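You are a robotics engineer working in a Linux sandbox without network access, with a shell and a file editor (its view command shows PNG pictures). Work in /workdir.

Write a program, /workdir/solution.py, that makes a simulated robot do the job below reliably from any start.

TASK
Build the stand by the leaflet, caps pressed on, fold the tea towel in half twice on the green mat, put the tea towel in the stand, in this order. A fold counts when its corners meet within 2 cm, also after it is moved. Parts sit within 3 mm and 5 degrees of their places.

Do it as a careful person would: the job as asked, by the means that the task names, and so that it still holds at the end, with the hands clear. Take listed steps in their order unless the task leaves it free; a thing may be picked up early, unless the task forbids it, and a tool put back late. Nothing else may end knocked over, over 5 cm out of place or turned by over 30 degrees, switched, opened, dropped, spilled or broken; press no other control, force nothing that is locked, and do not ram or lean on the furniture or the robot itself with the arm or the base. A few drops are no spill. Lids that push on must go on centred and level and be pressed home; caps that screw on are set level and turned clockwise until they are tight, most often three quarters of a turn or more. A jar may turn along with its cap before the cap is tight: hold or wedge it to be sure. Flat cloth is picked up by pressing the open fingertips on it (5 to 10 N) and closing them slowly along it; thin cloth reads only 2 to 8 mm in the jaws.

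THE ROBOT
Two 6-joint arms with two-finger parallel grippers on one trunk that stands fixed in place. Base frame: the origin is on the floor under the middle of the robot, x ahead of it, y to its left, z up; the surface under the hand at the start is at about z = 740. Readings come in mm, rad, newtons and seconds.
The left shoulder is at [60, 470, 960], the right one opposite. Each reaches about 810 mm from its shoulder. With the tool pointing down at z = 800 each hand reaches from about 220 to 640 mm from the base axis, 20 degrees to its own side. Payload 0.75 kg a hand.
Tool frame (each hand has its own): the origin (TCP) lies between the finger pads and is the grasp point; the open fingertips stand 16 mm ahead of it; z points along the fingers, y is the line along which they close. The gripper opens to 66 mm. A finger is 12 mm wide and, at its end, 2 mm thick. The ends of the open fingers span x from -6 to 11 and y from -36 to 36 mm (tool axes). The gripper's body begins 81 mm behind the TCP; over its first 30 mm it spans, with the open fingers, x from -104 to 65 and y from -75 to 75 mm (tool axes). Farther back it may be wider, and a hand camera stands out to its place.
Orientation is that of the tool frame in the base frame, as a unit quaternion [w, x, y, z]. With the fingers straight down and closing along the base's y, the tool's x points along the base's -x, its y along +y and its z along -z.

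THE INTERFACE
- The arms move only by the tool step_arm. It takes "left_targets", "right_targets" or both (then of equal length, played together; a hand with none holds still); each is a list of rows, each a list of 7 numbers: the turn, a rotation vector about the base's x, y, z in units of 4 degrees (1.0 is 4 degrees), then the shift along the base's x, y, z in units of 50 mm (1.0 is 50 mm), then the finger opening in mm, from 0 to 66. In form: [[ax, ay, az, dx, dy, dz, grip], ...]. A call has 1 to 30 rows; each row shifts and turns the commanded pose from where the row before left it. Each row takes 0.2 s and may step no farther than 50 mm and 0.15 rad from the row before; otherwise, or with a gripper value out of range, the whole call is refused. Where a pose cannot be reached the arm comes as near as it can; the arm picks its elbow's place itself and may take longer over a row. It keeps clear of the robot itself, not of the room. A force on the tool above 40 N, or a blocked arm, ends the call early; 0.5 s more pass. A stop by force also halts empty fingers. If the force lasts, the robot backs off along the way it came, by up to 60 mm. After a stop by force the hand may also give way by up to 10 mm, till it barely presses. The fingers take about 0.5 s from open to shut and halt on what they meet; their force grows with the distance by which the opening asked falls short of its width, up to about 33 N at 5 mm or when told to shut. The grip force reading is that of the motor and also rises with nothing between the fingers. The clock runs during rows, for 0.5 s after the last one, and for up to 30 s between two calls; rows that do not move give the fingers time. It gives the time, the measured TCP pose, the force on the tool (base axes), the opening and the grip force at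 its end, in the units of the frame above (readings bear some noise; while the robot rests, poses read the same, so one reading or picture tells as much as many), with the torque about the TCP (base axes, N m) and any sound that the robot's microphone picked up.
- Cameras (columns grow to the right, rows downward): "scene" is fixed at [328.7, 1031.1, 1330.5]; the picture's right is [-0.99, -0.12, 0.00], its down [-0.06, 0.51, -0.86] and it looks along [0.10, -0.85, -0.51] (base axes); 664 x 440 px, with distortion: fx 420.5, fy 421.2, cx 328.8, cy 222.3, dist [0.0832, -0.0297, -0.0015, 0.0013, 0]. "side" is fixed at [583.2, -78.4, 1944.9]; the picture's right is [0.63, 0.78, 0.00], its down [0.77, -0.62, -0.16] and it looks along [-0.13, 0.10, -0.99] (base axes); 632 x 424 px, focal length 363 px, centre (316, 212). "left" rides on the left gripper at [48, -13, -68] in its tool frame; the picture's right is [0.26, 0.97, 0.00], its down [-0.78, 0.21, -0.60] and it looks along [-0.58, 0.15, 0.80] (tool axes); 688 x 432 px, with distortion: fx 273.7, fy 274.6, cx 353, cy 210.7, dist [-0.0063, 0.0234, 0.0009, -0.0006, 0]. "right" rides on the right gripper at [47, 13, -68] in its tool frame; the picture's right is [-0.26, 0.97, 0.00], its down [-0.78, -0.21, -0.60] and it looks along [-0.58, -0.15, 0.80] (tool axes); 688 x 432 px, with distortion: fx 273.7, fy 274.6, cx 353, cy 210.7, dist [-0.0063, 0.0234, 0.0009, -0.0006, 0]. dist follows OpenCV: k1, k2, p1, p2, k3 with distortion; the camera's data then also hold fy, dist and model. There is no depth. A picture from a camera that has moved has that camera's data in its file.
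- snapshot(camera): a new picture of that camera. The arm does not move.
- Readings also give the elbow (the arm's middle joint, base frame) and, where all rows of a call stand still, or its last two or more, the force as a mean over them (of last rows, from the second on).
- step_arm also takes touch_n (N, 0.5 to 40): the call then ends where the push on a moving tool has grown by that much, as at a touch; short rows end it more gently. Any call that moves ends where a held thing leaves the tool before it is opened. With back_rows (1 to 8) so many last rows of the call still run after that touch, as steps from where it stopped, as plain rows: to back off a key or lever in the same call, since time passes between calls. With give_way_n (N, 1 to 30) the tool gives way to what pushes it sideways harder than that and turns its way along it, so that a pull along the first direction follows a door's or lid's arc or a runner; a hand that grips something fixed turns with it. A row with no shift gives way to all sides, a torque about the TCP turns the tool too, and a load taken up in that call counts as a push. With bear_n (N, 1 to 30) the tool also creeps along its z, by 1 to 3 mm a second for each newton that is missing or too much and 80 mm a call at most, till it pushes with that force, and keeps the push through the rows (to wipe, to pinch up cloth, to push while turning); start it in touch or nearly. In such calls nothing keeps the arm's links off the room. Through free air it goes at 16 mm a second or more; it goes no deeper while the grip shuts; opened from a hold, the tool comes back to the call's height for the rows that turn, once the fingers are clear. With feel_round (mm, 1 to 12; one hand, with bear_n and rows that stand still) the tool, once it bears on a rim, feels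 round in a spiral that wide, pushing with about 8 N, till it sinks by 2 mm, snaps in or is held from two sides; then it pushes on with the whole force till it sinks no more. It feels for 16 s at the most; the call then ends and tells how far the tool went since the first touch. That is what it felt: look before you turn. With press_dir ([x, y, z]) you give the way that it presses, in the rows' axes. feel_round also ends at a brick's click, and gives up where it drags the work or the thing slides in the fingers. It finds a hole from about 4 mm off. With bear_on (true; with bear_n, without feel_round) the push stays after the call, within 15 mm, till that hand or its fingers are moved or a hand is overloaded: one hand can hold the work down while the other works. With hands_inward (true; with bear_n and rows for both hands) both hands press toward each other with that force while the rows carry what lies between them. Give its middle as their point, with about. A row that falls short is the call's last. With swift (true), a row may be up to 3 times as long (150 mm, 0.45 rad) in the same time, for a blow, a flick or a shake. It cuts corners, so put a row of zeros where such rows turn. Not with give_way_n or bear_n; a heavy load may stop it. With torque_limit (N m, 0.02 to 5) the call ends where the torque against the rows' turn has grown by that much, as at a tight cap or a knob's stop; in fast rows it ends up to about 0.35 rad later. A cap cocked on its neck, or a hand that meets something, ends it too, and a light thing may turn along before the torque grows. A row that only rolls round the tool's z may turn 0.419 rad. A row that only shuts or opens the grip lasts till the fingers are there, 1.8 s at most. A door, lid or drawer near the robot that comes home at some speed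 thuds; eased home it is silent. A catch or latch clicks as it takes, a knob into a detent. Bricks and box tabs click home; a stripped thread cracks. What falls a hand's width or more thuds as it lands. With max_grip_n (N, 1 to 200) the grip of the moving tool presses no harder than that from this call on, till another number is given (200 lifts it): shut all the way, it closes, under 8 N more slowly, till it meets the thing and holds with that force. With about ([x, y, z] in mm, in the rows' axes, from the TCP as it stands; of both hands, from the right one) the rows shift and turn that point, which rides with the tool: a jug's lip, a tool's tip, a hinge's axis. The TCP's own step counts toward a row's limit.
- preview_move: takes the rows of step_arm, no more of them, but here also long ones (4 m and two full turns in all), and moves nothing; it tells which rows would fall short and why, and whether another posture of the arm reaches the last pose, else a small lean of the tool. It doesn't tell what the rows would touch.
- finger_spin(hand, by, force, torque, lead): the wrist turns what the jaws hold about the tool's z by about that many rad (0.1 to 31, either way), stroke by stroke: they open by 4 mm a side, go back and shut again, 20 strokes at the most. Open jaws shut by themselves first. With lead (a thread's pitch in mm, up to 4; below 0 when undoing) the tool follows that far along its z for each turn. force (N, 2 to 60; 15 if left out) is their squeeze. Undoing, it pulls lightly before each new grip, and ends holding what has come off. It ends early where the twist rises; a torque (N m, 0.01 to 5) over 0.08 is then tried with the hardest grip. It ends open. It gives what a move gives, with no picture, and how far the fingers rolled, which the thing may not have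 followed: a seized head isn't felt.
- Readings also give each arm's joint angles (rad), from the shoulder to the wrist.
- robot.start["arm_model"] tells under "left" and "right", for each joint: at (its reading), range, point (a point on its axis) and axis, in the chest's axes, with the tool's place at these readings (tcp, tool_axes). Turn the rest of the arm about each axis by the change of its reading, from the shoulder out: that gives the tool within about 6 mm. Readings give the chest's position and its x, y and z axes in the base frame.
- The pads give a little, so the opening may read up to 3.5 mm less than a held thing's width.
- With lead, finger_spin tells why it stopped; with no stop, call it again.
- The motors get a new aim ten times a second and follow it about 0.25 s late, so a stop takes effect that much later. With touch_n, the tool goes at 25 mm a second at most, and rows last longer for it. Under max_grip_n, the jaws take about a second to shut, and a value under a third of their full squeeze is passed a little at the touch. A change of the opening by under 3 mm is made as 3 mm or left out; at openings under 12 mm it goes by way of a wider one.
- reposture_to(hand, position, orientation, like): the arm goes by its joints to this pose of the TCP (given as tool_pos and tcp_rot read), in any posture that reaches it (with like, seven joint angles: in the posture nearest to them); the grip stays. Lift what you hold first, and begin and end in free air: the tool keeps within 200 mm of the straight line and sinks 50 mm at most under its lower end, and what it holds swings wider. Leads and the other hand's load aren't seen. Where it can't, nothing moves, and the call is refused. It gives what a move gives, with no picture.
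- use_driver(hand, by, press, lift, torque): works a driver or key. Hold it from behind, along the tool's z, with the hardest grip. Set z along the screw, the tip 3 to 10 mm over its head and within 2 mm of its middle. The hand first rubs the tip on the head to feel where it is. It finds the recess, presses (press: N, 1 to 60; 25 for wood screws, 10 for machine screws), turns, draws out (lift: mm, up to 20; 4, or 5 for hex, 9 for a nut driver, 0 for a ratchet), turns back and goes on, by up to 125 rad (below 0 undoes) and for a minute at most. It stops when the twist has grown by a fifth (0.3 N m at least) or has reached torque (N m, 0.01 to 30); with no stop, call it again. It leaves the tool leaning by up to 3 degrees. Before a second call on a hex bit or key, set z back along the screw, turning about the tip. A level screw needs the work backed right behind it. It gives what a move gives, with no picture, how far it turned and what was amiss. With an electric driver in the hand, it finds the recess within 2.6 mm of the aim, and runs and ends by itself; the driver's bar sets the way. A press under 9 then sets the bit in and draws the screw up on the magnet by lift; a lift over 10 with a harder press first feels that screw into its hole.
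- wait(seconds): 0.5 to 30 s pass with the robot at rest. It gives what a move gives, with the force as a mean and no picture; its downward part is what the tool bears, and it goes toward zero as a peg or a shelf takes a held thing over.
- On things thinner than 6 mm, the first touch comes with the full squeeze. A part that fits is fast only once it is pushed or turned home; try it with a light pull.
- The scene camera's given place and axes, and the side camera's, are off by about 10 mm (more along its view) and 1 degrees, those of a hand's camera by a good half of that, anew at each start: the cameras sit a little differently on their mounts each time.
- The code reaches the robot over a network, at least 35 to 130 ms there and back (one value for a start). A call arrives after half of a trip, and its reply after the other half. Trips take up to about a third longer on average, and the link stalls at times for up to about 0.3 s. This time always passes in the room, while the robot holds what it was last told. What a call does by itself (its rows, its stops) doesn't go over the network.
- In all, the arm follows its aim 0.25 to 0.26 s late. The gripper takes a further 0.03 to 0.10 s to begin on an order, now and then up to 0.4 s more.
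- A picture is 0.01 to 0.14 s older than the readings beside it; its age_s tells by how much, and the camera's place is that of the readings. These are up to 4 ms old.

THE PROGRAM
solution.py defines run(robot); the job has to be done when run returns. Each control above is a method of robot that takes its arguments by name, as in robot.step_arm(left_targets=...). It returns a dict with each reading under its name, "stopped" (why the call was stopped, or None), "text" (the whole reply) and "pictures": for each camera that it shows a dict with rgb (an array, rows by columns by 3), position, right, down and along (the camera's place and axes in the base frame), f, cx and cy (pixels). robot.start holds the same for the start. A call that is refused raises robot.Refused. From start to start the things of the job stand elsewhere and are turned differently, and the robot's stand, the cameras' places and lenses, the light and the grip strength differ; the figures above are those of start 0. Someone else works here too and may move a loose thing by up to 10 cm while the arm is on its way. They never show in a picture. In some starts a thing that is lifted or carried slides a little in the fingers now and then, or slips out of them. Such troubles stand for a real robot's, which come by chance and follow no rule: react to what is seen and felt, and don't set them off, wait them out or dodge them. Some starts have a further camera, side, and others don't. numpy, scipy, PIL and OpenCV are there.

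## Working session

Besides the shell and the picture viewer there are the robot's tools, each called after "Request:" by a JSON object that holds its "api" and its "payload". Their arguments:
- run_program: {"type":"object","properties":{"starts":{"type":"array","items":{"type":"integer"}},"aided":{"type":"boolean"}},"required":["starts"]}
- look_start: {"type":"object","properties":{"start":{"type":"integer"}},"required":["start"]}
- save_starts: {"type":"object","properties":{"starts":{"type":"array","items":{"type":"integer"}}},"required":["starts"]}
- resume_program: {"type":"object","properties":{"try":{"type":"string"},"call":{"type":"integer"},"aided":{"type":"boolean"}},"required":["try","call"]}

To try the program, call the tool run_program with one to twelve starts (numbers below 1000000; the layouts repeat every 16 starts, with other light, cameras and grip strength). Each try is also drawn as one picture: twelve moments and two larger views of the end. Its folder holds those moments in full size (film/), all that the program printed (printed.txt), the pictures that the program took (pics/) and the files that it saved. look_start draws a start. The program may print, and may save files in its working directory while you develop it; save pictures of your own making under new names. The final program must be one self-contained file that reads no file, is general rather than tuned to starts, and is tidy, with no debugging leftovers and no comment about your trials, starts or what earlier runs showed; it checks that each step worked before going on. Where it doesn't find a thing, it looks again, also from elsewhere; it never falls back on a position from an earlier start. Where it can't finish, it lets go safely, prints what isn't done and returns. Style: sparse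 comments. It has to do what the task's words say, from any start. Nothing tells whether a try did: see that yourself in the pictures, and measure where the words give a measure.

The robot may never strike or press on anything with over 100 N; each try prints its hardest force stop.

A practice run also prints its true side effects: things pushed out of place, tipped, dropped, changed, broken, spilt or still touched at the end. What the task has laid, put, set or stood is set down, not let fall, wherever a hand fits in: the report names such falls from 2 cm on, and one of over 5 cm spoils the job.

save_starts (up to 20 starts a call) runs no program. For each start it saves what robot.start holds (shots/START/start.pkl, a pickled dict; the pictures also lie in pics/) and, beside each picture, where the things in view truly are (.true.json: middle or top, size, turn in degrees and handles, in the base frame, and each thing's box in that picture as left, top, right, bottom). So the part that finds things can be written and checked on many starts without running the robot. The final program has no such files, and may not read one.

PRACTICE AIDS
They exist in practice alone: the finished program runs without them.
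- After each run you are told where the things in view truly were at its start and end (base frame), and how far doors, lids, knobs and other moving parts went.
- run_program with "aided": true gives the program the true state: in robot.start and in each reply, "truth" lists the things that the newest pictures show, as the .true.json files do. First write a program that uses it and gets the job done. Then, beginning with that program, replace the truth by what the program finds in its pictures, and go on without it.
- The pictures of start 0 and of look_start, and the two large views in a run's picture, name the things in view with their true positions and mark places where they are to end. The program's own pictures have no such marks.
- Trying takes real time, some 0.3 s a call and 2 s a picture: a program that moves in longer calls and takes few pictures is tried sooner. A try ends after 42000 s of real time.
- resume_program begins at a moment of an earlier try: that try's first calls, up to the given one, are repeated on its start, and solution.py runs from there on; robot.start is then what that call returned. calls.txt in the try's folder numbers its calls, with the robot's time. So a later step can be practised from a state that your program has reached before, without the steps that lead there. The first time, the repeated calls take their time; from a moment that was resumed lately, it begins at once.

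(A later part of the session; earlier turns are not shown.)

Request:
{"api": "run_program", "payload": {"starts": [378,379,380,381,382,383,384,385,386,387,388,389]}}

```text
start 378: the program ran to its end; ended at 1909 s after 1093 calls; force stops 0; side effects: none; picture: runs/168_start378/film.png
truly, at the start (base frame, mm): stand middle [441.0, -409.0, 779.0], turned -89.0 degrees; long slat middle [285.0, 395.0, 754.0], turned -90.0 degrees; long slat middle [328.0, 395.0, 754.0], turned -90.0 degrees; long slat middle [371.0, 395.0, 754.0], turned -90.0 degrees; long slat middle [413.0, 395.0, 754.0], turned -90.0 degrees; short slat middle [456.0, 435.0, 754.0], turned -90.0 degrees; short slat middle [499.0, 435.0, 754.0], turned -90.0 degrees; short slat middle [630.0, 238.0, 753.0], turned -7.0 degrees; short slat middle [728.0, 476.0, 745.0], turned -80.0 degrees; price board middle [441.0, -409.0, 778.0], turned -89.0 degrees; dowel cap middle [480.0, 270.0, 758.0], turned -90.0 degrees; dowel cap middle [655.0, 333.0, 749.0], turned 128.0 degrees; tea towel middle [415.0, -22.0, 741.0], its own corners [[251.0, 170.0, 741.0], [294.0, -228.0, 741.0], [570.0, -210.0, 741.0], [528.0, 189.0, 741.0]], 100% lying open; green mat top [435.0, -20.0, 740.0], turned -90.0 degrees; stand top [441.0, -409.0, 752.0], turned -89.0 degrees; slat board middle [435.0, 395.0, 744.0], turned -90.0 degrees
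truly, at the end (base frame, mm): stand middle [426.0, -406.0, 779.0], turned -86.0 degrees; long slat middle [433.0, -505.0, 757.0], turned -176.0 degrees; long slat middle [421.0, -305.0, 757.0], turned -177.0 degrees; long slat middle [433.0, -506.0, 779.0], turned -176.0 degrees; long slat middle [421.0, -305.0, 779.0], turned -176.0 degrees; short slat middle [555.0, -398.0, 768.0], turned -86.0 degrees; short slat middle [296.0, -414.0, 768.0], turned -86.0 degrees; short slat middle [557.0, -397.0, 790.0], turned -86.0 degrees; short slat middle [296.0, -414.0, 790.0], turned -86.0 degrees; price board middle [557.0, -398.0, 822.0], turned -86.0 degrees; dowel cap middle [303.0, -514.0, 806.0], turned 175.0 degrees; dowel cap middle [290.0, -314.0, 806.0], turned 61.0 degrees; tea towel middle [438.0, -410.0, 760.0], its own corners [[336.0, -353.0, 753.0], [344.0, -351.0, 763.0], [337.0, -353.0, 757.0], [354.0, -348.0, 754.0]], 23% lying open; green mat top [435.0, -20.0, 740.0], turned -90.0 degrees; stand top [426.0, -406.0, 752.0], turned -86.0 degrees; slat board middle [435.0, 395.0, 744.0], turned -90.0 degrees

start 379: the program ran to its end; ended at 2189 s after 1244 calls; force stops 0; side effects: none; picture: runs/168_start379/film.png
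truly, at the start (base frame, mm): stand middle [446.0, -311.0, 779.0], turned -92.0 degrees; long slat middle [307.0, 431.0, 754.0], turned -80.0 degrees; long slat middle [349.0, 439.0, 754.0], turned -80.0 degrees; long slat middle [391.0, 447.0, 754.0], turned -80.0 degrees; long slat middle [433.0, 454.0, 754.0], turned -80.0 degrees; short slat middle [468.0, 502.0, 754.0], turned -80.0 degrees; short slat middle [510.0, 509.0, 754.0], turned -80.0 degrees; short slat middle [552.0, 517.0, 754.0], turned -80.0 degrees; short slat middle [639.0, 469.0, 751.0], turned -72.0 degrees; price board middle [446.0, -311.0, 778.0], turned -92.0 degrees; dowel cap middle [578.0, 361.0, 758.0], turned 63.0 degrees; dowel cap middle [614.0, 301.0, 749.0], turned -111.0 degrees; tea towel middle [456.0, 2.0, 741.0], its own corners [[274.0, 176.0, 741.0], [357.0, -210.0, 762.0], [628.0, -169.0, 741.0], [547.0, 223.0, 741.0]], 100% lying open; green mat top [435.0, 30.0, 740.0], turned -90.0 degrees; stand top [446.0, -311.0, 752.0], turned -92.0 degrees; slat board middle [455.0, 458.0, 744.0], turned -80.0 degrees
truly, at the end (base frame, mm): stand middle [437.0, -312.0, 779.0], turned -90.0 degrees; long slat middle [438.0, -412.0, 757.0], turned -180.0 degrees; long slat middle [437.0, -212.0, 757.0], turned -180.0 degrees; long slat middle [439.0, -412.0, 779.0], turned -180.0 degrees; long slat middle [438.0, -212.0, 779.0], turned -180.0 degrees; short slat middle [567.0, -312.0, 768.0], turned -90.0 degrees; short slat middle [308.0, -314.0, 768.0], turned -90.0 degrees; short slat middle [567.0, -312.0, 790.0], turned -90.0 degrees; short slat middle [307.0, -313.0, 790.0], turned -90.0 degrees; price board middle [567.0, -312.0, 822.0], turned -90.0 degrees;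 dowel cap middle [307.0, -213.0, 806.0], turned 8.0 degrees; dowel cap middle [308.0, -413.0, 806.0], turned 163.0 degrees; tea towel middle [446.0, -318.0, 758.0], its own corners [[351.0, -265.0, 753.0], [353.0, -257.0, 764.0], [348.0, -257.0, 758.0], [350.0, -257.0, 754.0]], 26% lying open; green mat top [435.0, 30.0, 740.0], turned -90.0 degrees; stand top [437.0, -312.0, 752.0], turned -90.0 degrees; slat board middle [455.0, 458.0, 744.0], turned -80.0 degrees

start 380: the program ran to its end; ended at 1677 s after 982 calls; force stops 0; side effects: none; picture: runs/168_start380/film.png
truly, at the start (base frame, mm): stand middle [481.0, -457.0, 779.0], turned -79.0 degrees; long slat middle [315.0, 302.0, 745.0], turned 96.0 degrees; long slat middle [391.0, 348.0, 754.0], turned -82.0 degrees; long slat middle [434.0, 354.0, 754.0], turned -82.0 degrees; long slat middle [476.0, 360.0, 754.0], turned -82.0 degrees; short slat middle [513.0, 406.0, 754.0], turned -82.0 degrees; short slat middle [555.0, 412.0, 754.0], turned -82.0 degrees; short slat middle [597.0, 418.0, 754.0], turned -82.0 degrees; short slat middle [680.0, 393.0, 751.0], turned -69.0 degrees; price board middle [481.0, -457.0, 778.0], turned -79.0 degrees; dowel cap middle [575.0, 238.0, 758.0], turned -51.0 degrees; dowel cap middle [651.0, 239.0, 758.0], turned 46.0 degrees; tea towel middle [481.0, -37.0, 741.0], its own corners [[408.0, 201.0, 757.0], [288.0, -178.0, 741.0], [550.0, -270.0, 741.0], [668.0, 111.0, 741.0]], 100% lying open; green mat top [485.0, -70.0, 740.0], turned -90.0 degrees; stand top [481.0, -457.0, 752.0], turned -79.0 degrees; slat board middle [497.0, 363.0, 744.0], turned -82.0 degrees
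truly, at the end (base frame, mm): stand middle [464.0, -456.0, 779.0], turned -77.0 degrees; long slat middle [488.0, -554.0, 757.0], turned 14.0 degrees; long slat middle [441.0, -358.0, 757.0], turned -166.0 degrees; long slat middle [486.0, -554.0, 779.0], turned -167.0 degrees; long slat middle [441.0, -358.0, 779.0], turned -167.0 degrees; short slat middle [590.0, -427.0, 768.0], turned -77.0 degrees; short slat middle [337.0, -485.0, 768.0], turned 103.0 degrees; short slat middle [591.0, -426.0, 790.0], turned -77.0 degrees; short slat middle [337.0, -486.0, 790.0], turned 103.0 degrees; price board middle [590.0, -425.0, 822.0], turned -77.0 degrees; dowel cap middle [360.0, -584.0, 806.0], turned -153.0 degrees; dowel cap middle [314.0, -389.0, 806.0], turned -20.0 degrees; tea towel middle [474.0, -463.0, 758.0], its own corners [[361.0, -428.0, 753.0], [370.0, -425.0, 765.0], [369.0, -423.0, 758.0], [370.0, -434.0, 755.0]], 26% lying open; green mat top [485.0, -70.0, 740.0], turned -90.0 degrees; stand top [464.0, -456.0, 752.0], turned -77.0 degrees; slat board middle [497.0, 363.0, 744.0], turned -82.0 degrees

start 381: the program ran to its end; ended at 1689 s after 993 calls; force stops 1, the hardest at 43 N; side effects: none; picture: runs/168_start381/film.png
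truly, at the start (base frame, mm): stand middle [410.0, -343.0, 779.0], turned -89.0 degrees; long slat middle [281.0, 477.0, 754.0], turned -93.0 degrees; long slat middle [324.0, 475.0, 754.0], turned -93.0 degrees; long slat middle [367.0, 472.0, 754.0], turned -93.0 degrees; long slat middle [409.0, 470.0, 754.0], turned -93.0 degrees; short slat middle [746.0, 437.0, 745.0], turned 68.0 degrees; short slat middle [497.0, 506.0, 754.0], turned -93.0 degrees; short slat middle [539.0, 504.0, 754.0], turned -93.0 degrees; short slat middle [582.0, 502.0, 754.0], turned -93.0 degrees; price board middle [410.0, -343.0, 778.0], turned -89.0 degrees; dowel cap middle [452.0, 323.0, 758.0], turned -36.0 degrees; dowel cap middle [568.0, 324.0, 758.0], turned 119.0 degrees; tea towel middle [412.0, -16.0, 741.0], its own corners [[233.0, 162.0, 741.0], [308.0, -231.0, 742.0], [582.0, -190.0, 741.0], [507.0, 205.0, 741.0]], 100% lying open; green mat top [435.0, 30.0, 740.0], turned -90.0 degrees; stand top [410.0, -343.0, 752.0], turned -89.0 degrees; slat board middle [431.0, 469.0, 744.0], turned -93.0 degrees
truly, at the end (base frame, mm): stand middle [405.0, -344.0, 779.0], turned -88.0 degrees; long slat middle [408.0, -444.0, 757.0], turned -178.0 degrees; long slat middle [403.0, -244.0, 757.0], turned -178.0 degrees; long slat middle [408.0, -445.0, 779.0], turned -178.0 degrees; long slat middle [403.0, -244.0, 779.0], turned -178.0 degrees; short slat middle [274.0, -348.0, 790.0], turned -88.0 degrees; short slat middle [535.0, -340.0, 768.0], turned -88.0 degrees; short slat middle [275.0, -347.0, 768.0], turned -88.0 degrees; short slat middle [535.0, -341.0, 790.0], turned -88.0 degrees; price board middle [534.0, -340.0, 822.0], turned -89.0 degrees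; dowel cap middle [277.0, -448.0, 806.0], turned -124.0 degrees; dowel cap middle [272.0, -248.0, 806.0], turned 65.0 degrees; tea towel middle [415.0, -354.0, 758.0], its own corners [[317.0, -301.0, 753.0], [323.0, -291.0, 767.0], [315.0, -287.0, 757.0], [319.0, -300.0, 755.0]], 27% lying open; green mat top [435.0, 30.0, 740.0], turned -90.0 degrees; stand top [405.0, -344.0, 752.0], turned -88.0 degrees; slat board middle [431.0, 469.0, 744.0], turned -93.0 degrees

start 382: the program ran to its end; ended at 1845 s after 1055 calls; force stops 0; side effects: none; picture: runs/168_start382/film.png
truly, at the start (base frame, mm): stand middle [426.0, -362.0, 779.0], turned -79.0 degrees; long slat middle [308.0, 405.0, 755.0], turned -89.0 degrees; long slat middle [351.0, 406.0, 754.0], turned -90.0 degrees; long slat middle [394.0, 351.0, 754.0], turned -89.0 degrees; long slat middle [436.0, 406.0, 754.0], turned -90.0 degrees; short slat middle [479.0, 447.0, 754.0], turned -90.0 degrees; short slat middle [521.0, 447.0, 754.0], turned -90.0 degrees; short slat middle [564.0, 448.0, 754.0], turned -90.0 degrees; short slat middle [603.0, 493.0, 754.0], turned -91.0 degrees; price board middle [426.0, -362.0, 778.0], turned -79.0 degrees; dowel cap middle [503.0, 300.0, 758.0], turned 128.0 degrees; dowel cap middle [581.0, 303.0, 758.0], turned -156.0 degrees; tea towel middle [418.0, 38.0, 741.0], its own corners [[313.0, 266.0, 750.0], [246.0, -128.0, 741.0], [517.0, -184.0, 741.0], [583.0, 211.0, 741.0]], 100% lying open; green mat top [435.0, -20.0, 740.0], turned -90.0 degrees; stand top [426.0, -362.0, 752.0], turned -79.0 degrees; slat board middle [458.0, 407.0, 744.0], turned -90.0 degrees
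truly, at the end (base frame, mm): stand middle [400.0, -358.0, 779.0], turned -77.0 degrees; long slat middle [423.0, -456.0, 757.0], turned -167.0 degrees; long slat middle [377.0, -261.0, 757.0], turned -168.0 degrees; long slat middle [422.0, -456.0, 779.0], turned -167.0 degrees; long slat middle [379.0, -260.0, 779.0], turned -167.0 degrees; short slat middle [526.0, -330.0, 768.0], turned -78.0 degrees; short slat middle [274.0, -387.0, 768.0], turned -77.0 degrees; short slat middle [527.0, -331.0, 790.0], turned -78.0 degrees; short slat middle [272.0, -387.0, 790.0], turned -77.0 degrees; price board middle [527.0, -331.0, 822.0], turned -77.0 degrees; dowel cap middle [295.0, -485.0, 806.0], turned 31.0 degrees; dowel cap middle [251.0, -289.0, 806.0], turned 147.0 degrees; tea towel middle [432.0, -363.0, 759.0], its own corners [[326.0, -315.0, 753.0], [334.0, -316.0, 768.0], [330.0, -319.0, 758.0], [329.0, -318.0, 755.0]], 24% lying open; green mat top [435.0, -20.0, 740.0], turned -90.0 degrees; stand top [400.0, -358.0, 752.0], turned -77.0 degrees; slat board middle [458.0, 407.0, 744.0], turned -90.0 degrees

start 383: the program ran to its end; ended at 1928 s after 1107 calls; force stops 1, the hardest at 43 N; side effects: none; picture: runs/168_start383/film.png
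truly, at the start (base frame, mm): stand middle [499.0, -368.0, 779.0], turned -113.0 degrees; long slat middle [344.0, 441.0, 754.0], turned -88.0 degrees; long slat middle [387.0, 443.0, 754.0], turned -88.0 degrees; long slat middle [429.0, 444.0, 754.0], turned -88.0 degrees; long slat middle [472.0, 445.0, 754.0], turned -88.0 degrees; short slat middle [514.0, 486.0, 754.0], turned -88.0 degrees; short slat middle [557.0, 487.0, 754.0], turned -88.0 degrees; short slat middle [604.0, 345.0, 754.0], turned -86.0 degrees; short slat middle [642.0, 490.0, 754.0], turned -88.0 degrees; price board middle [499.0, -368.0, 778.0], turned -113.0 degrees; dowel cap middle [540.0, 296.0, 758.0], turned -163.0 degrees; dowel cap middle [734.0, 379.0, 749.0], turned -129.0 degrees; tea towel middle [481.0, -11.0, 741.0], its own corners [[366.0, 214.0, 741.0], [316.0, -185.0, 741.0], [590.0, -229.0, 741.0], [640.0, 169.0, 741.0]], 100% lying open; green mat top [485.0, 30.0, 740.0], turned -90.0 degrees; stand top [499.0, -368.0, 752.0], turned -113.0 degrees; slat board middle [494.0, 446.0, 744.0], turned -88.0 degrees
truly, at the end (base frame, mm): stand middle [491.0, -359.0, 779.0], turned -112.0 degrees; long slat middle [454.0, -451.0, 757.0], turned 158.0 degrees; long slat middle [528.0, -266.0, 757.0], turned 158.0 degrees; long slat middle [453.0, -451.0, 779.0], turned 158.0 degrees; long slat middle [529.0, -266.0, 779.0], turned 158.0 degrees; short slat middle [612.0, -407.0, 768.0], turned -112.0 degrees; short slat middle [371.0, -310.0, 768.0], turned -112.0 degrees; short slat middle [612.0, -408.0, 790.0], turned -112.0 degrees; short slat middle [370.0, -310.0, 790.0], turned -112.0 degrees; price board middle [611.0, -408.0, 822.0], turned -112.0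 degrees; dowel cap middle [333.0, -403.0, 806.0], turned 124.0 degrees; dowel cap middle [408.0, -218.0, 806.0], turned 168.0 degrees; tea towel middle [489.0, -369.0, 758.0], its own corners [[431.0, -265.0, 753.0], [437.0, -273.0, 763.0], [434.0, -272.0, 756.0], [432.0, -276.0, 755.0]], 26% lying open; green mat top [485.0, 30.0, 740.0], turned -90.0 degrees; stand top [491.0, -359.0, 752.0], turned -112.0 degrees; slat board middle [494.0, 446.0, 744.0], turned -88.0 degrees

start 384: the program ran to its end; ended at 1934 s after 1123 calls; force stops 0; side effects: none; picture: runs/168_start384/film.png
truly, at the start (base frame, mm): stand middle [499.0, -344.0, 779.0], turned -98.0 degrees; long slat middle [328.0, 432.0, 754.0], turned -87.0 degrees; long slat middle [371.0, 435.0, 754.0], turned -87.0 degrees; long slat middle [414.0, 437.0, 754.0], turned -87.0 degrees; long slat middle [457.0, 440.0, 754.0], turned -87.0 degrees; short slat middle [497.0, 482.0, 754.0], turned -87.0 degrees; short slat middle [540.0, 484.0, 754.0], turned -87.0 degrees; short slat middle [583.0, 486.0, 754.0], turned -87.0 degrees; short slat middle [628.0, 520.0, 754.0], turned 86.0 degrees; price board middle [499.0, -344.0, 778.0], turned -98.0 degrees; dowel cap middle [514.0, 295.0, 758.0], turned -160.0 degrees; dowel cap middle [628.0, 310.0, 758.0], turned -46.0 degrees; tea towel middle [433.0, 32.0, 741.0], its own corners [[327.0, 261.0, 741.0], [262.0, -134.0, 733.0], [532.0, -190.0, 741.0], [599.0, 205.0, 741.0]], 100% lying open; green mat top [485.0, 30.0, 740.0], turned -90.0 degrees; stand top [499.0, -344.0, 752.0], turned -98.0 degrees
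truly, at the end (base frame, mm): stand middle [491.0, -345.0, 779.0], turned -98.0 degrees; long slat middle [478.0, -444.0, 757.0], turned 172.0 degrees; long slat middle [505.0, -245.0, 757.0], turned 172.0 degrees; long slat middle [477.0, -444.0, 779.0], turned 172.0 degrees; long slat middle [504.0, -245.0, 779.0], turned 172.0 degrees; short slat middle [620.0, -362.0, 768.0], turned -98.0 degrees; short slat middle [361.0, -328.0, 768.0], turned -98.0 degrees; short slat middle [619.0, -362.0, 790.0], turned -98.0 degrees; short slat middle [362.0, -328.0, 790.0], turned 82.0 degrees; price board middle [619.0, -362.0, 822.0], turned -98.0 degrees; dowel cap middle [349.0, -427.0, 806.0], turned 123.0 degrees; dowel cap middle [375.0, -228.0, 806.0], turned -100.0 degrees; tea towel middle [495.0, -355.0, 758.0], its own corners [[413.0, -271.0, 753.0], [420.0, -278.0, 763.0], [417.0, -278.0, 757.0], [415.0, -272.0, 755.0]], 26% lying open; green mat top [485.0, 30.0, 740.0], turned -90.0 degrees; stand top [491.0, -345.0, 752.0], turned -98.0 degrees; slat board middle [478.0, 441.0, 744.0], turned -87.0 degrees

start 385: the program ran to its end; ended at 1925 s after 1109 calls; force stops 0; side effects: none; picture: runs/168_start385/film.png
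truly, at the start (base frame, mm): stand middle [416.0, -447.0, 779.0], turned -88.0 degrees; long slat middle [296.0, 313.0, 755.0], turned -88.0 degrees; long slat middle [339.0, 314.0, 755.0], turned -88.0 degrees; long slat middle [381.0, 316.0, 755.0], turned -88.0 degrees; long slat middle [424.0, 317.0, 755.0], turned -88.0 degrees; short slat middle [466.0, 358.0, 755.0], turned -88.0 degrees; short slat middle [746.0, 321.0, 745.0], turned 77.0 degrees; short slat middle [554.0, 219.0, 755.0], turned -89.0 degrees; short slat middle [638.0, 433.0, 745.0], turned -80.0 degrees; price board middle [416.0, -447.0, 778.0], turned -88.0 degrees; dowel cap middle [470.0, 206.0, 759.0], turned -132.0 degrees; dowel cap middle [596.0, 245.0, 759.0], turned -10.0 degrees; tea towel middle [420.0, -58.0, 741.0], its own corners [[224.0, 101.0, 741.0], [339.0, -283.0, 741.0], [607.0, -213.0, 741.0], [492.0, 171.0, 740.0]], 100% lying open; green mat top [435.0, -70.0, 740.0], turned -90.0 degrees; stand top [416.0, -447.0, 752.0], turned -88.0 degrees; slat board middle [446.0, 317.0, 745.0], turned -88.0 degrees
truly, at the end (base frame, mm): stand middle [403.0, -445.0, 779.0], turned -86.0 degrees; long slat middle [411.0, -545.0, 757.0], turned -176.0 degrees; long slat middle [397.0, -345.0, 757.0], turned -176.0 degrees; long slat middle [410.0, -545.0, 779.0], turned -176.0 degrees; long slat middle [397.0, -345.0, 779.0], turned -176.0 degrees; short slat middle [533.0, -437.0, 768.0], turned -86.0 degrees; short slat middle [273.0, -454.0, 790.0], turned 94.0 degrees; short slat middle [273.0, -454.0, 768.0], turned -86.0 degrees; short slat middle [534.0, -437.0, 790.0], turned -86.0 degrees; price board middle [533.0, -436.0, 822.0], turned -86.0 degrees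; dowel cap middle [280.0, -553.0, 806.0], turned 126.0 degrees; dowel cap middle [267.0, -354.0, 806.0], turned -72.0 degrees; tea towel middle [406.0, -448.0, 758.0], its own corners [[302.0, -393.0, 753.0], [315.0, -393.0, 769.0], [311.0, -383.0, 758.0], [309.0, -395.0, 755.0]], 26% lying open; green mat top [435.0, -70.0, 740.0], turned -90.0 degrees; stand top [403.0, -445.0, 752.0], turned -86.0 degrees; slat board middle [444.0, 316.0, 744.0], turned -89.0 degrees

start 386: the program ran to its end; ended at 2068 s after 1159 calls; force stops 0; side effects: none; picture: runs/168_start386/film.png
truly, at the start (base frame, mm): stand middle [503.0, -452.0, 779.0], turned -92.0 degrees; long slat middle [317.0, 219.0, 754.0], turned 80.0 degrees; long slat middle [376.0, 346.0, 754.0], turned -91.0 degrees; long slat middle [419.0, 346.0, 754.0], turned -91.0 degrees; long slat middle [462.0, 345.0, 754.0], turned -91.0 degrees; short slat middle [505.0, 384.0, 754.0], turned -91.0 degrees; short slat middle [548.0, 384.0, 754.0], turned -91.0 degrees; short slat middle [628.0, 419.0, 754.0], turned -96.0 degrees; short slat middle [716.0, 313.0, 745.0], turned 92.0 degrees; price board middle [503.0, -452.0, 778.0], turned -92.0 degrees; dowel cap middle [547.0, 194.0, 758.0], turned 164.0 degrees; dowel cap middle [609.0, 207.0, 758.0], turned 115.0 degrees; tea towel middle [490.0, -91.0, 741.0], its own corners [[287.0, 60.0, 741.0], [418.0, -320.0, 741.0], [683.0, -240.0, 745.0], [553.0, 140.0, 741.0]], 100% lying open; green mat top [485.0, -70.0, 740.0], turned -90.0 degrees; stand top [503.0, -452.0, 752.0], turned -92.0 degrees
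truly, at the end (base frame, mm): stand middle [488.0, -443.0, 779.0], turned -89.0 degrees; long slat middle [485.0, -343.0, 757.0], turned 1.0 degrees; long slat middle [489.0, -542.0, 757.0], turned -179.0 degrees; long slat middle [490.0, -543.0, 779.0], turned -179.0 degrees; long slat middle [486.0, -342.0, 779.0], turned -179.0 degrees; short slat middle [618.0, -440.0, 768.0], turned -89.0 degrees; short slat middle [358.0, -446.0, 768.0], turned -89.0 degrees; short slat middle [618.0, -441.0, 790.0], turned -89.0 degrees; short slat middle [357.0, -446.0, 790.0], turned 91.0 degrees; price board middle [618.0, -440.0, 822.0], turned -89.0 degrees; dowel cap middle [360.0, -546.0, 806.0], turned 76.0 degrees; dowel cap middle [356.0, -346.0, 806.0], turned 59.0 degrees; tea towel middle [486.0, -448.0, 759.0], its own corners [[391.0, -375.0, 753.0], [401.0, -388.0, 767.0], [396.0, -389.0, 757.0], [398.0, -376.0, 755.0]], 24% lying open; green mat top [485.0, -70.0, 740.0], turned -90.0 degrees; stand top [488.0, -443.0, 752.0], turned -89.0 degrees; slat board middle [483.0, 345.0, 744.0], turned -91.0 degrees

start 387: the program ran to its end; ended at 1950 s after 1116 calls; force stops 0; side effects: none; picture: runs/168_start387/film.png
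truly, at the start (base frame, mm): stand middle [405.0, -316.0, 779.0], turned -94.0 degrees; long slat middle [285.0, 445.0, 754.0], turned -90.0 degrees; long slat middle [328.0, 445.0, 754.0], turned -90.0 degrees; long slat middle [371.0, 445.0, 754.0], turned -90.0 degrees; long slat middle [413.0, 445.0, 754.0], turned -90.0 degrees; short slat middle [456.0, 485.0, 754.0], turned -90.0 degrees; short slat middle [499.0, 485.0, 754.0], turned -90.0 degrees; short slat middle [542.0, 485.0, 754.0], turned -90.0 degrees; short slat middle [621.0, 513.0, 751.0], turned -103.0 degrees; price board middle [405.0, -316.0, 778.0], turned -94.0 degrees; dowel cap middle [459.0, 288.0, 758.0], turned 162.0 degrees; dowel cap middle [674.0, 352.0, 749.0], turned -136.0 degrees; tea towel middle [377.0, 69.0, 740.0], its own corners [[295.0, 304.0, 760.0], [210.0, -77.0, 705.0], [453.0, -162.0, 741.0], [559.0, 224.0, 741.0]], 100% lying open; green mat top [435.0, 30.0, 740.0], turned -90.0 degrees; stand top [405.0, -316.0, 752.0], turned -94.0 degrees; slat board middle [435.0, 445.0, 744.0], turned -90.0 degrees
truly, at the end (base frame, mm): stand middle [398.0, -317.0, 779.0], turned -91.0 degrees; long slat middle [397.0, -417.0, 757.0], turned 179.0 degrees; long slat middle [401.0, -216.0, 757.0], turned 179.0 degrees; long slat middle [396.0, -417.0, 779.0], turned 179.0 degrees; long slat middle [401.0, -216.0, 779.0], turned 179.0 degrees; short slat middle [529.0, -320.0, 768.0], turned -91.0 degrees; short slat middle [268.0, -313.0, 768.0], turned -91.0 degrees; short slat middle [529.0, -319.0, 790.0], turned -91.0 degrees; short slat middle [268.0, -313.0, 790.0], turned 89.0 degrees; price board middle [528.0, -319.0, 822.0], turned -91.0 degrees; dowel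 cap middle [266.0, -414.0, 806.0], turned 88.0 degrees; dowel cap middle [270.0, -214.0, 806.0], turned 171.0 degrees; tea towel middle [407.0, -322.0, 758.0], its own corners [[311.0, -251.0, 753.0], [320.0, -251.0, 763.0], [318.0, -252.0, 758.0], [320.0, -256.0, 755.0]], 26% lying open; green mat top [435.0, 30.0, 740.0], turned -90.0 degrees; stand top [398.0, -317.0, 752.0], turned -91.0 degrees; slat board middle [435.0, 445.0, 744.0], turned -90.0 degrees

start 388: the program ran to its end; ended at 1709 s after 982 calls; force stops 0; side effects: none; picture: runs/168_start388/film.png
truly, at the start (base frame, mm): stand middle [430.0, -313.0, 779.0], turned -94.0 degrees; long slat middle [283.0, 462.0, 754.0], turned -87.0 degrees; long slat middle [326.0, 464.0, 754.0], turned -87.0 degrees; long slat middle [368.0, 467.0, 754.0], turned -87.0 degrees; long slat middle [411.0, 469.0, 754.0], turned -87.0 degrees; short slat middle [452.0, 511.0, 754.0], turned -87.0 degrees; short slat middle [494.0, 514.0, 754.0], turned -87.0 degrees; short slat middle [537.0, 516.0, 754.0], turned -87.0 degrees; short slat middle [580.0, 518.0, 754.0], turned -87.0 degrees; price board middle [430.0, -313.0, 778.0], turned -94.0 degrees; dowel cap middle [518.0, 356.0, 758.0], turned 86.0 degrees; dowel cap middle [741.0, 383.0, 749.0], turned -113.0 degrees; tea towel middle [420.0, 69.0, 741.0], its own corners [[259.0, 263.0, 741.0], [296.0, -135.0, 741.0], [572.0, -121.0, 741.0], [535.0, 279.0, 741.0]], 100% lying open; green mat top [435.0, 30.0, 740.0], turned -90.0 degrees; stand top [430.0, -313.0, 752.0], turned -94.0 degrees; stand leaflet middle [741.0, 30.0, 873.0], turned -78.0 degrees
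truly, at the end (base frame, mm): stand middle [419.0, -312.0, 779.0], turned -93.0 degrees; long slat middle [414.0, -411.0, 757.0], turned 177.0 degrees; long slat middle [426.0, -213.0, 757.0], turned 177.0 degrees; long slat middle [413.0, -412.0, 779.0], turned 176.0 degrees; long slat middle [425.0, -211.0, 779.0], turned 177.0 degrees; short slat middle [549.0, -320.0, 768.0], turned -93.0 degrees; short slat middle [290.0, -303.0, 768.0], turned -93.0 degrees; short slat middle [550.0, -320.0, 790.0], turned -94.0 degrees; short slat middle [289.0, -303.0, 790.0], turned -93.0 degrees; price board middle [549.0, -320.0, 822.0], turned -93.0 degrees; dowel cap middle [284.0, -404.0, 806.0], turned 2.0 degrees; dowel cap middle [296.0, -204.0, 806.0], turned -170.0 degrees; tea towel middle [431.0, -318.0, 758.0], its own corners [[334.0, -251.0, 753.0], [345.0, -253.0, 761.0], [338.0, -254.0, 758.0], [339.0, -249.0, 755.0]], 27% lying open; green mat top [435.0, 30.0, 740.0], turned -90.0 degrees; stand top [419.0, -312.0, 752.0], turned -93.0 degrees; slat board middle [433.0, 470.0, 744.0], turned -87.0 degrees

start 389: the program ran to its end; ended at 1813 s after 1057 calls; force stops 0; side effects: none; picture: runs/168_start389/film.png
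truly, at the start (base frame, mm): stand middle [500.0, -488.0, 779.0], turned -97.0 degrees; long slat middle [338.0, 315.0, 754.0], turned -89.0 degrees; long slat middle [380.0, 316.0, 754.0], turned -89.0 degrees; long slat middle [423.0, 316.0, 754.0], turned -89.0 degrees; long slat middle [466.0, 317.0, 754.0], turned -89.0 degrees; short slat middle [508.0, 357.0, 754.0], turned -89.0 degrees; short slat middle [551.0, 358.0, 754.0], turned -89.0 degrees; short slat middle [594.0, 358.0, 754.0], turned -89.0 degrees; short slat middle [723.0, 323.0, 751.0], turned 159.0 degrees; price board middle [500.0, -488.0, 778.0], turned -97.0 degrees; dowel cap middle [534.0, 192.0, 758.0], turned -89.0 degrees; dowel cap middle [708.0, 175.0, 749.0], turned 138.0 degrees; tea towel middle [446.0, -78.0, 741.0], its own corners [[371.0, 160.0, 753.0], [257.0, -220.0, 727.0], [515.0, -311.0, 741.0], [633.0, 72.0, 741.0]], 100% lying open; green mat top [485.0, -120.0, 740.0], turned -90.0 degrees; stand top [500.0, -488.0, 752.0], turned -97.0 degrees; slat board middle [488.0, 317.0, 744.0], turned -89.0 degrees
truly, at the end (base frame, mm): stand middle [481.0, -482.0, 779.0], turned -95.0 degrees; long slat middle [474.0, -582.0, 757.0], turned 175.0 degrees; long slat middle [490.0, -382.0, 757.0], turned 175.0 degrees; long slat middle [473.0, -582.0, 779.0], turned 175.0 degrees; long slat middle [490.0, -383.0, 779.0], turned 176.0 degrees; short slat middle [610.0, -493.0, 768.0], turned -95.0 degrees; short slat middle [352.0, -471.0, 768.0], turned -95.0 degrees; short slat middle [611.0, -493.0, 790.0], turned -95.0 degrees; short slat middle [351.0, -471.0, 790.0], turned 85.0 degrees; price board middle [612.0, -493.0, 822.0], turned -95.0 degrees; dowel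 cap middle [344.0, -571.0, 806.0], turned 177.0 degrees; dowel cap middle [360.0, -372.0, 806.0], turned 75.0 degrees; tea towel middle [491.0, -488.0, 758.0], its own corners [[394.0, -418.0, 753.0], [404.0, -421.0, 765.0], [402.0, -418.0, 758.0], [399.0, -428.0, 755.0]], 26% lying open; green mat top [485.0, -120.0, 740.0], turned -90.0 degrees; stand top [481.0, -482.0, 752.0], turned -95.0 degrees; slat board middle [488.0, 317.0, 744.0], turned -89.0 degrees
```

```bash
cd /workdir && cp solution.py dev/solution_168.py && cat > dev/spread.py <<'E'
import sys,json,numpy as np
for l in sys.stdin:
    if not l.strip(): continue
    s,c=l.split(' ',1); c=np.array(json.loads(c),float); d=c[:,None]-c[None]
    D=np.linalg.norm(d,axis=-1); print(s,'3D %.1f'%D.max(),'level %.1f'%np.linalg.norm(d[...,:2],axis=-1).max(),'pair',np.unravel_index(D.argmax(),D.shape),'up',np.ptp(c[:,2]))
E
python3 dev/spread.py <<'E'
378 [[336,-353,753],[344,-351,763],[337,-353,757],[354,-348,754]]
379 [[351,-265,753],[353,-257,764],[348,-257,758],[350,-257,754]]
380 [[361,-428,753],[370,-425,765],[369,-423,758],[370,-434,755]]
381 [[317,-301,753],[323,-291,767],[315,-287,757],[319,-300,755]]
382 [[326,-315,753],[334,-316,768],[330,-319,758],[329,-318,755]]
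383 [[431,-265,753],[437,-273,763],[434,-272,756],[432,-276,755]]
384 [[413,-271,753],[420,-278,763],[417,-278,757],[415,-272,755]]
385 [[302,-393,753],[315,-393,769],[311,-383,758],[309,-395,755]]
386 [[391,-375,753],[401,-388,767],[396,-389,757],[398,-376,755]]
387 [[311,-251,753],[320,-251,763],[318,-252,758],[320,-256,755]]
388 [[334,-251,753],[345,-253,761],[338,-254,758],[339,-249,755]]
389 [[394,-418,753],[404,-421,765],[402,-418,758],[399,-428,755]]
E
cat runs/168_start*/printed.txt | head
```

```text
378 3D 18.7 level 18.7 pair (np.int64(0), np.int64(3)) up 10.0
379 3D 13.7 level 8.5 pair (np.int64(0), np.int64(1)) up 11.0
380 3D 15.3 level 11.0 pair (np.int64(0), np.int64(1)) up 12.0
381 3D 18.2 level 14.1 pair (np.int64(0), np.int64(1)) up 14.0
382 3D 17.0 level 8.1 pair (np.int64(0), np.int64(1)) up 15.0
383 3D 14.1 level 11.0 pair (np.int64(0), np.int64(1)) up 10.0
384 3D 14.1 level 9.9 pair (np.int64(0), np.int64(1)) up 10.0
385 3D 20.6 level 13.5 pair (np.int64(0), np.int64(1)) up 16.0
386 3D 21.6 level 16.4 pair (np.int64(0), np.int64(1)) up 14.0
387 3D 13.5 level 10.3 pair (np.int64(0), np.int64(1)) up 10.0
388 3D 13.7 level 11.2 pair (np.int64(0), np.int64(1)) up 8.0
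389 3D 15.9 level 11.2 pair (np.int64(0), np.int64(1)) up 12.0
```

```bash
cd /workdir && cat > dev/t169.py <<'E'
import sys,glob,re,json,numpy as np
np.set_printoptions(precision=0,suppress=True)
rows=[]
for r in sys.argv[1:]:
  for d in sorted(glob.glob(f'/workdir/runs/{r}_*')):
    L=open(d+'/log.txt',errors='ignore').read().split('\n')
    k=[i for i,l in enumerate(L) if re.match(r'PEEK \d+ stowed',l)]
    if not k: continue
    out=[];a=None;last=''
    for l in L[k[0]:]:
        if l.startswith('OPEN'):
            a=np.radians(float(l.split(']')[1].split()[0])); m='s%.0f l%.0f'%(float(l.split()[-1]),float(l.split()[-3]))
        if l.startswith('JOG'): last='J'
        if l.startswith('COMB'): last='C'
        if l.startswith('INSIDE'): last='T'
        if l.startswith('TROUBLE'): out.append('TR')
        if l.startswith('PEEK') and l.split()[2] in('jog','uncombed'):
            c=np.array(json.loads(re.search(r'\[\[.*?\]\]',l)[0]),float); v=c-c[0]
            x=np.array([np.cos(a),np.sin(a),0]); y=np.array([-np.sin(a),np.cos(a),0])
            if l.split()[2]=='uncombed': out.append('E(%d,%d)'%(round(-v[1]@y),v[1,2]))
            else: out.append('%s[%s](%d,%d,%d)'%({'J':'S'}.get(last,last),m,round(-v[1]@y),round(-v[1]@x),v[1,2])); fin=v
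    rows.append([-fin[1]@y,-fin[1]@x,fin[1,2],-fin[2]@y,-fin[2]@x,-fin[3]@y,-fin[3]@x])
    print(d[-3:],' '.join(out[:9]),'=%.0f'%np.linalg.norm(fin[:,None]-fin[None],axis=-1).max())
rows=np.array(rows); print(np.median(rows,0).round(1).tolist(),(np.subtract(*np.percentile(rows,[84,16],0))/2).round(1).tolist())
E
python3 dev/t169.py 158 159 160 165; sed -n '/    def shortfall/,$p' src/e_find.py
```

```text
337 T[s14 l4](19,3,11) E(11,11) C[s4 l2](12,-1,11) =16
338 T[s54 l1](31,-3,17) TR T[s56 l0](31,-4,18) TR T[sinf l0](31,-4,17) TR T[sinf l0](30,-2,17) TR T[sinf l-12](31,-2,17) =35
339 T[s14 l1](19,-6,12) E(6,8) C[s6 l1](8,-9,9) =15
340 T[s20 l2](23,-11,11) S[s14 l2](17,-11,11) E(9,12) C[s8 l2](8,-12,11) =18
341 T[s10 l13](17,13,14) S[s26 l2](16,3,14) S[s4 l2](11,3,14) =18
342 T[s12 l14](16,14,11) S[s14 l2](18,2,12) E(11,13) C[s6 l2](11,3,11) =16
343 T[s16 l8](22,8,14) S[s10 l8](15,8,14) E(13,14) C[s8 l8](13,7,12) E(11,16) C[s2 l1](10,5,14) =18
344 T[s16 l3](21,1,9) S[s10 l2](16,3,10) E(11,11) C[s4 l-0](12,2,10) =16
345 T[s6 l1](9,-2,5) E(1,6) C[s0 l0](2,-4,6) =18
347 T[s22 l12](26,8,12) S[s22 l2](26,-1,11) S[s14 l1](19,0,10) E(13,11) C[s8 l3](14,-1,10) =17
348 T[s18 l18](22,18,11) S[s18 l5](21,6,11) S[s14 l6](17,6,11) E(10,12) C[s6 l6](11,5,11) =17
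352 T[s8 l14](11,2,10) S[s10 l1](14,-13,10) E(6,10) C[s4 l1](6,-12,9) =16
310 T[s18 l7](24,7,12) S[s14 l7](19,7,13) E(11,12) C[s6 l6](12,3,11) =16
311 T[s12 l8](16,8,9) E(9,9) C[s6 l8](11,5,8) =14
312 T[s14 l10](18,10,8) E(10,10) C[s6 l8](12,8,8) =17
315 T[s14 l2](17,1,11) E(9,9) C[s4 l1](10,-1,9) =16
316 T[s30 l5](34,5,12) S[s22 l6](26,6,12) S[s16 l8](20,7,12) S[s16 l8](19,7,13) S[s16 l8](19,8,12) E(21,8) C[s18 l8](20,9,6) TR T[s16 l8](19,12,6) =16
321 T[s12 l18](18,17,13) S[s12 l1](16,0,11) E(13,12) C[s8 l1](13,0,11) =17
322 T[s16 l9](19,7,5) S[s10 l8](13,8,5) E(9,6) C[s6 l6](11,4,5) =13
325 T[s12 l10](16,10,13) E(10,12) C[s6 l8](11,9,12) =19
329 T[s16 l12](20,14,12) S[s16 l2](20,3,11) S[s12 l4](15,5,10) E(12,14) C[s8 l4](12,4,11) =17
330 T[s14 l2](14,-10,8) E(6,10) C[s6 l2](8,-10,10) =16
333 T[s26 l8](29,7,11) S[s20 l8](22,6,10) S[s14 l7](20,6,15) E(15,15) C[s6 l4](14,2,12) =19
351 T[s16 l16](19,16,11) S[s18 l2](22,2,12) S[s14 l3](16,4,11) E(7,12) C[s4 l3](7,4,11) =14
323 T[s10 l19](14,19,12) S[s12 l3](15,2,9) E(9,11) C[s6 l3](9,2,10) =14
324 T[s8 l1](8,-6,9) E(-3,14) C[s-2 l1](-2,-6,13) =17
327 T[s14 l6](18,7,11) E(10,10) C[s4 l4](11,5,9) =15
328 T[s20 l7](22,-6,12) S[s8 l6](11,-4,10) E(10,14) C[s6 l3](12,-7,12) T[s8 l5](12,-5,13) E(10,12) C[s6 l4](11,-7,12) =18
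331 T[s18 l12](25,14,18) S[s18 l1](25,0,16) S[s12 l0](20,1,17) E(11,17) C[s6 l1](12,0,16) =20
334 T[s22 l12](26,13,11) S[s22 l7](25,9,11) S[s16 l8](16,11,10) S[s14 l9](18,11,12) E(10,12) C[s6 l9](11,10,11) T[s10 l9](13,12,11) S[s10 l3](15,5,13) E(13,12) =16
346 T[s16 l10](18,7,12) S[s16 l3](19,4,12) S[s12 l4](17,4,11) E(10,11) C[s6 l4](11,4,11) =16
349 T[s18 l2](22,3,13) S[s16 l2](20,3,11) S[s16 l2](20,2,10) S[s14 l2](19,-1,12) TR T[s16 l2](22,3,12) S[s14 l2](18,1,10) TR T[s14 l2](19,1,10) =17
353 T[s10 l12](13,12,7) S[s8 l2](12,7,7) E(12,7) C[s6 l3](11,5,7) =14
368 T[s16 l6](22,3,12) S[s12 l5](16,3,13) E(10,11) C[s2 l4](11,-1,10) =15
365 T[s20 l10](23,10,12) S[s18 l2](22,4,12) S[s14 l2](18,6,11) E(9,14) C[s4 l2](9,3,11) =15
366 T[s16 l16](19,17,11) S[s16 l5](19,6,12) S[s10 l6](12,7,12) E(9,18) C[s4 l4](8,7,14) =17
367 T[s12 l13](17,13,12) S[s14 l4](18,5,12) E(8,10) C[s6 l5](9,5,9) =13
370 T[s18 l9](20,7,11) S[s16 l2](20,0,12) S[s10 l1](13,1,12) E(9,12) C[s4 l2](10,0,12) =16
372 T[s18 l12](24,13,14) S[s18 l2](24,5,14) S[s14 l2](19,4,14) E(14,12) C[s8 l4](12,2,10) T[s10 l2](15,3,10) E(13,15) C[s6 l3](13,2,13) =19
373 T[s14 l13](16,11,5) S[s14 l3](17,1,5) E(6,5) C[s4 l1](7,0,5) =12
374 T[s10 l14](13,15,11) S[s10 l1](13,3,12) E(8,12) C[s2 l2](6,3,10) =12
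375 T[s14 l7](24,11,17) E(16,19) C[s8 l6](16,8,18) T[s8 l4](18,8,18) E(15,17) C[s6 l6](16,6,18) =25
376 T[s12 l12](16,13,11) S[s12 l5](16,6,11) E(10,9) C[s8 l6](11,8,8) T[s8 l6](12,8,8) E(9,9) C[s6 l7](10,8,7) =14
377 T[s26 l0](30,-2,11) S[s18 l0](21,-1,12) S[s8 l0](12,1,13) E(11,14) C[s4 l0](11,1,13) =17
[10.7, 2.4, 11.0, 5.2, 1.1, 6.2, 2.9] [2.1, 3.9, 2.1, 2.8, 4.6, 2.6, 3.7]
    def shortfall(self, corner):
        """Where along the y of a corner the pile ends, and how far its top layer, told by the red band, stops short of that.

        The band comes after a thin stripe, unless the hem lies turned back.
        """
        along, found, stripe = np.arange(-95.0, 30), [], False
        for inset in (14, 24, 34):
            spots = apply(corner, np.stack(np.broadcast_arrays(np.arange(-3.0, 4)[:, None] - inset, along, 3.0), -1))
            colours = self.shots[0].colour_at(spots)
            band = np.flatnonzero(np.convolve((colours == RED).mean(0), np.ones(8), 'valid') > 6.8)
            if len(band):
                cloth = band[0] + np.flatnonzero(np.isin(colours[:, band[0]:], (PALE, RED, WOOD)).mean(0) > 0.5)
                end = along[cloth[np.argmax(np.r_[np.diff(cloth), 99] > 8)]]
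                found.append((end, end - along[band[0]] - BAND))
                stripe |= (colours[:, :band[0]][:, -10:-2] == RED).sum() > 4
        return max(found, key=lambda pair: pair[1]) if stripe else (0, np.inf)

    def ledge(self, corner):
        """How far the top layer, told by its shadow, stops short of the pile's edge along the x of a corner."""
        shot, across, found = self.shots[0], np.arange(-60, 25, 0.5), []
        spots = apply(corner, np.stack(np.broadcast_arrays(across, -np.arange(4.0, 24)[:, None], 3.0), -1))
        shade = cv2.GaussianBlur(np.log(lookup(shot.smooth[..., 2], shot.project(spots)) + 20), (0, 0), sigmaX=0.8, sigmaY=1.5)
        lengthwise, crosswise = np.abs(np.gradient(shade, 1.0, 0.5))
        colours = shot.colour_at(spots)
        seen = cv2.erode(colours, np.ones((7, 7))) != UNSEEN
        edges = seen & (crosswise > 0.035 + 0.7 * cv2.dilate(lengthwise, np.ones((3, 1))))
        for edge, cloth in zip(edges, np.isin(colours, (PALE, RED, WOOD))):
            if edge.any() and cloth.any():
                found.append(across[cloth][np.argmax(np.r_[np.diff(across[cloth]), 99] > 4)] - across[edge.argmax()])
        return np.median(found or [0])


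class StandView(ClothView):
    """Cloth in the stand, whose floor is pale too, but greyer."""

    level = BASE + 1.0

    def __init__(self, shots, mat, stand):
        super().__init__(shots, mat)
        self.region = stand[:2, 3] - 210, stand[:2, 3] + 210
        for shot in shots:
            _, green, blue = (np.log(cv2.GaussianBlur(channel, (0, 0), 1)) for channel in shot.tinted())
            floor = shot.cover([list(itertools.product((-118, 0, 118), (-88, 88), [0]))], stand) > 0
            dim = np.percentile(green, 97) - green
            grey = (shot.colours == PALE) & (green - blue < np.maximum(0.085, 0.073 + 0.06 * dim))
            # Glare has no colour; it goes with what it joins without an edge.
            glare = grey & (dim < 0.12)
            printed = cv2.dilate((floor & (shot.colours == RED)).astype(np.uint8), np.ones((11, 11))) > 0
            seeds = np.select([glare & printed, glare | (shot.clear == 0), grey], [2, 0, 1], 2).astype(np.int32)
            grey &= cv2.watershed(shot.smooth.astype(np.uint8), seeds) == 1
            shot.colours[grey | ~floor & np.isin(shot.colours, (WOOD, DARK))] = GREEN
```

```bash
cd /workdir && cat > dev/t170.py <<'E'
import sys,glob,re,json,numpy as np
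np.set_printoptions(precision=1,suppress=True,linewidth=200)
R=[];names=[]
def rel(c,a):
    x=np.array([np.cos(a),np.sin(a),0]); y=np.array([-np.sin(a),np.cos(a),0]); v=c-c[0]
    return [v[3]@y,v[3]@x,v[2]@y,v[2]@x,v[1]@y,v[1]@x,v[1,2]]
for r in sys.argv[1:]:
  for d in sorted(glob.glob(f'/workdir/runs/{r}_*')):
    L=open(d+'/log.txt',errors='ignore').read().split('\n'); P={}; A={}
    for l in L:
        if l.startswith('OPEN'): A[l.split()[1]]=np.radians(float(l.split(']')[1].split()[0]))
        if l.startswith('PEEK') and '[[' in l: P[l.split()[2]]=np.array(json.loads(re.search(r'\[\[.*?\]\]',l)[0]),float)
    if not all(k in P for k in('laid1','jogged','final')) or 'right' not in A: continue
    c=P['laid1']; a=np.arctan2(*(c[0]-c[1])[[1,0]])-np.pi/2
    x=np.array([np.cos(a),np.sin(a),0]); y=np.array([-np.sin(a),np.cos(a),0])
    R.append([(c[3]-c[0])@y,(c[3]-c[0])@x,(c[2]-c[1])@y,(c[2]-c[1])@x]+rel(P['jogged'],A['left'])+rel(P['final'],A['right'])); names.append(d[-3:])
R=np.array(R); H='Ly Lx Ry Rx | m2y m2x m3y m3x m4y m4x m4z | f2y f2x f3y f3x f4y f4x f4z'.replace('| ','').split()
ok=np.abs(R[:,15])<20; R=R[ok]; print(len(R))
for k,h in enumerate(H): print(h,'%.1f +- %.1f'%(np.median(R[:,k]),R[:,k].std()),end=' ; ')
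print()
def reg(t,xs,name):
    X=np.c_[R[:,[H.index(x) for x in xs]],np.ones(len(R))]; b=np.linalg.lstsq(X,t,rcond=None)[0]; e=t-X@b
    se=np.sqrt(np.diag(np.linalg.inv(X.T@X))*e.var()); print(name,' '.join('%s %.2f(%.2f)'%z for z in zip(xs+['1'],b,se)),'res %.1f'%e.std())
g=lambda h:R[:,H.index(h)]
reg(g('f4y'),['Ly','Ry'],'f4y'); reg(g('f4y'),['Ly','Ry','Lx','Rx'],'f4y'); reg(g('f2y'),['Ly','Ry','Lx','Rx'],'f2y'); reg(g('f2y'),['m2y'],'f2y')
reg(g('f4y')-g('f3y'),['Ly','Ry','Lx','Rx'],'f4-f3'); reg(g('f4z'),['Ly','Ry','Lx','Rx'],'f4z'); reg(g('f4y'),['f2y','f3y','f4z'],'f4y')
E
python3 dev/t170.py 144 147 148 149 158 159 160 165
```

```text
86
Ly -4.9 +- 2.3 ; Lx 3.4 +- 2.3 ; Ry 2.7 +- 3.0 ; Rx 10.0 +- 2.9 ; m2y -1.1 +- 3.0 ; m2x 2.0 +- 3.3 ; m3y -0.1 +- 6.4 ; m3x 6.0 +- 4.8 ; m4y -6.0 +- 5.6 ; m4x -0.3 +- 4.9 ; m4z 11.0 +- 2.2 ; f2y -5.9 +- 2.8 ; f2x -3.1 +- 3.9 ; f3y -3.5 +- 4.6 ; f3x -0.0 +- 5.7 ; f4y -9.4 +- 4.5 ; f4x -1.9 +- 5.4 ; f4z 11.0 +- 2.9 ; 
f4y Ly -0.11(0.46) Ry 0.02(0.35) 1 -9.01(3.22) res 4.5
f4y Ly 0.24(0.44) Ry -0.54(0.38) Lx 0.03(0.21) Rx 0.62(0.20) 1 -12.35(3.21) res 4.3
f2y Ly -0.07(0.28) Ry -0.04(0.24) Lx 0.29(0.14) Rx 0.12(0.13) 1 -8.53(2.03) res 2.7
f2y m2y 0.41(0.09) 1 -5.75(0.28) res 2.5
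f4-f3 Ly 0.06(0.27) Ry 0.37(0.23) Lx -0.27(0.13) Rx -0.15(0.12) 1 -3.58(1.92) res 2.5
f4z Ly 0.13(0.30) Ry -0.29(0.25) Lx -0.09(0.14) Rx 0.24(0.14) 1 10.21(2.15) res 2.9
f4y f2y -0.31(0.09) f3y 0.87(0.06) f4z -0.45(0.08) 1 -2.81(1.06) res 2.3
```

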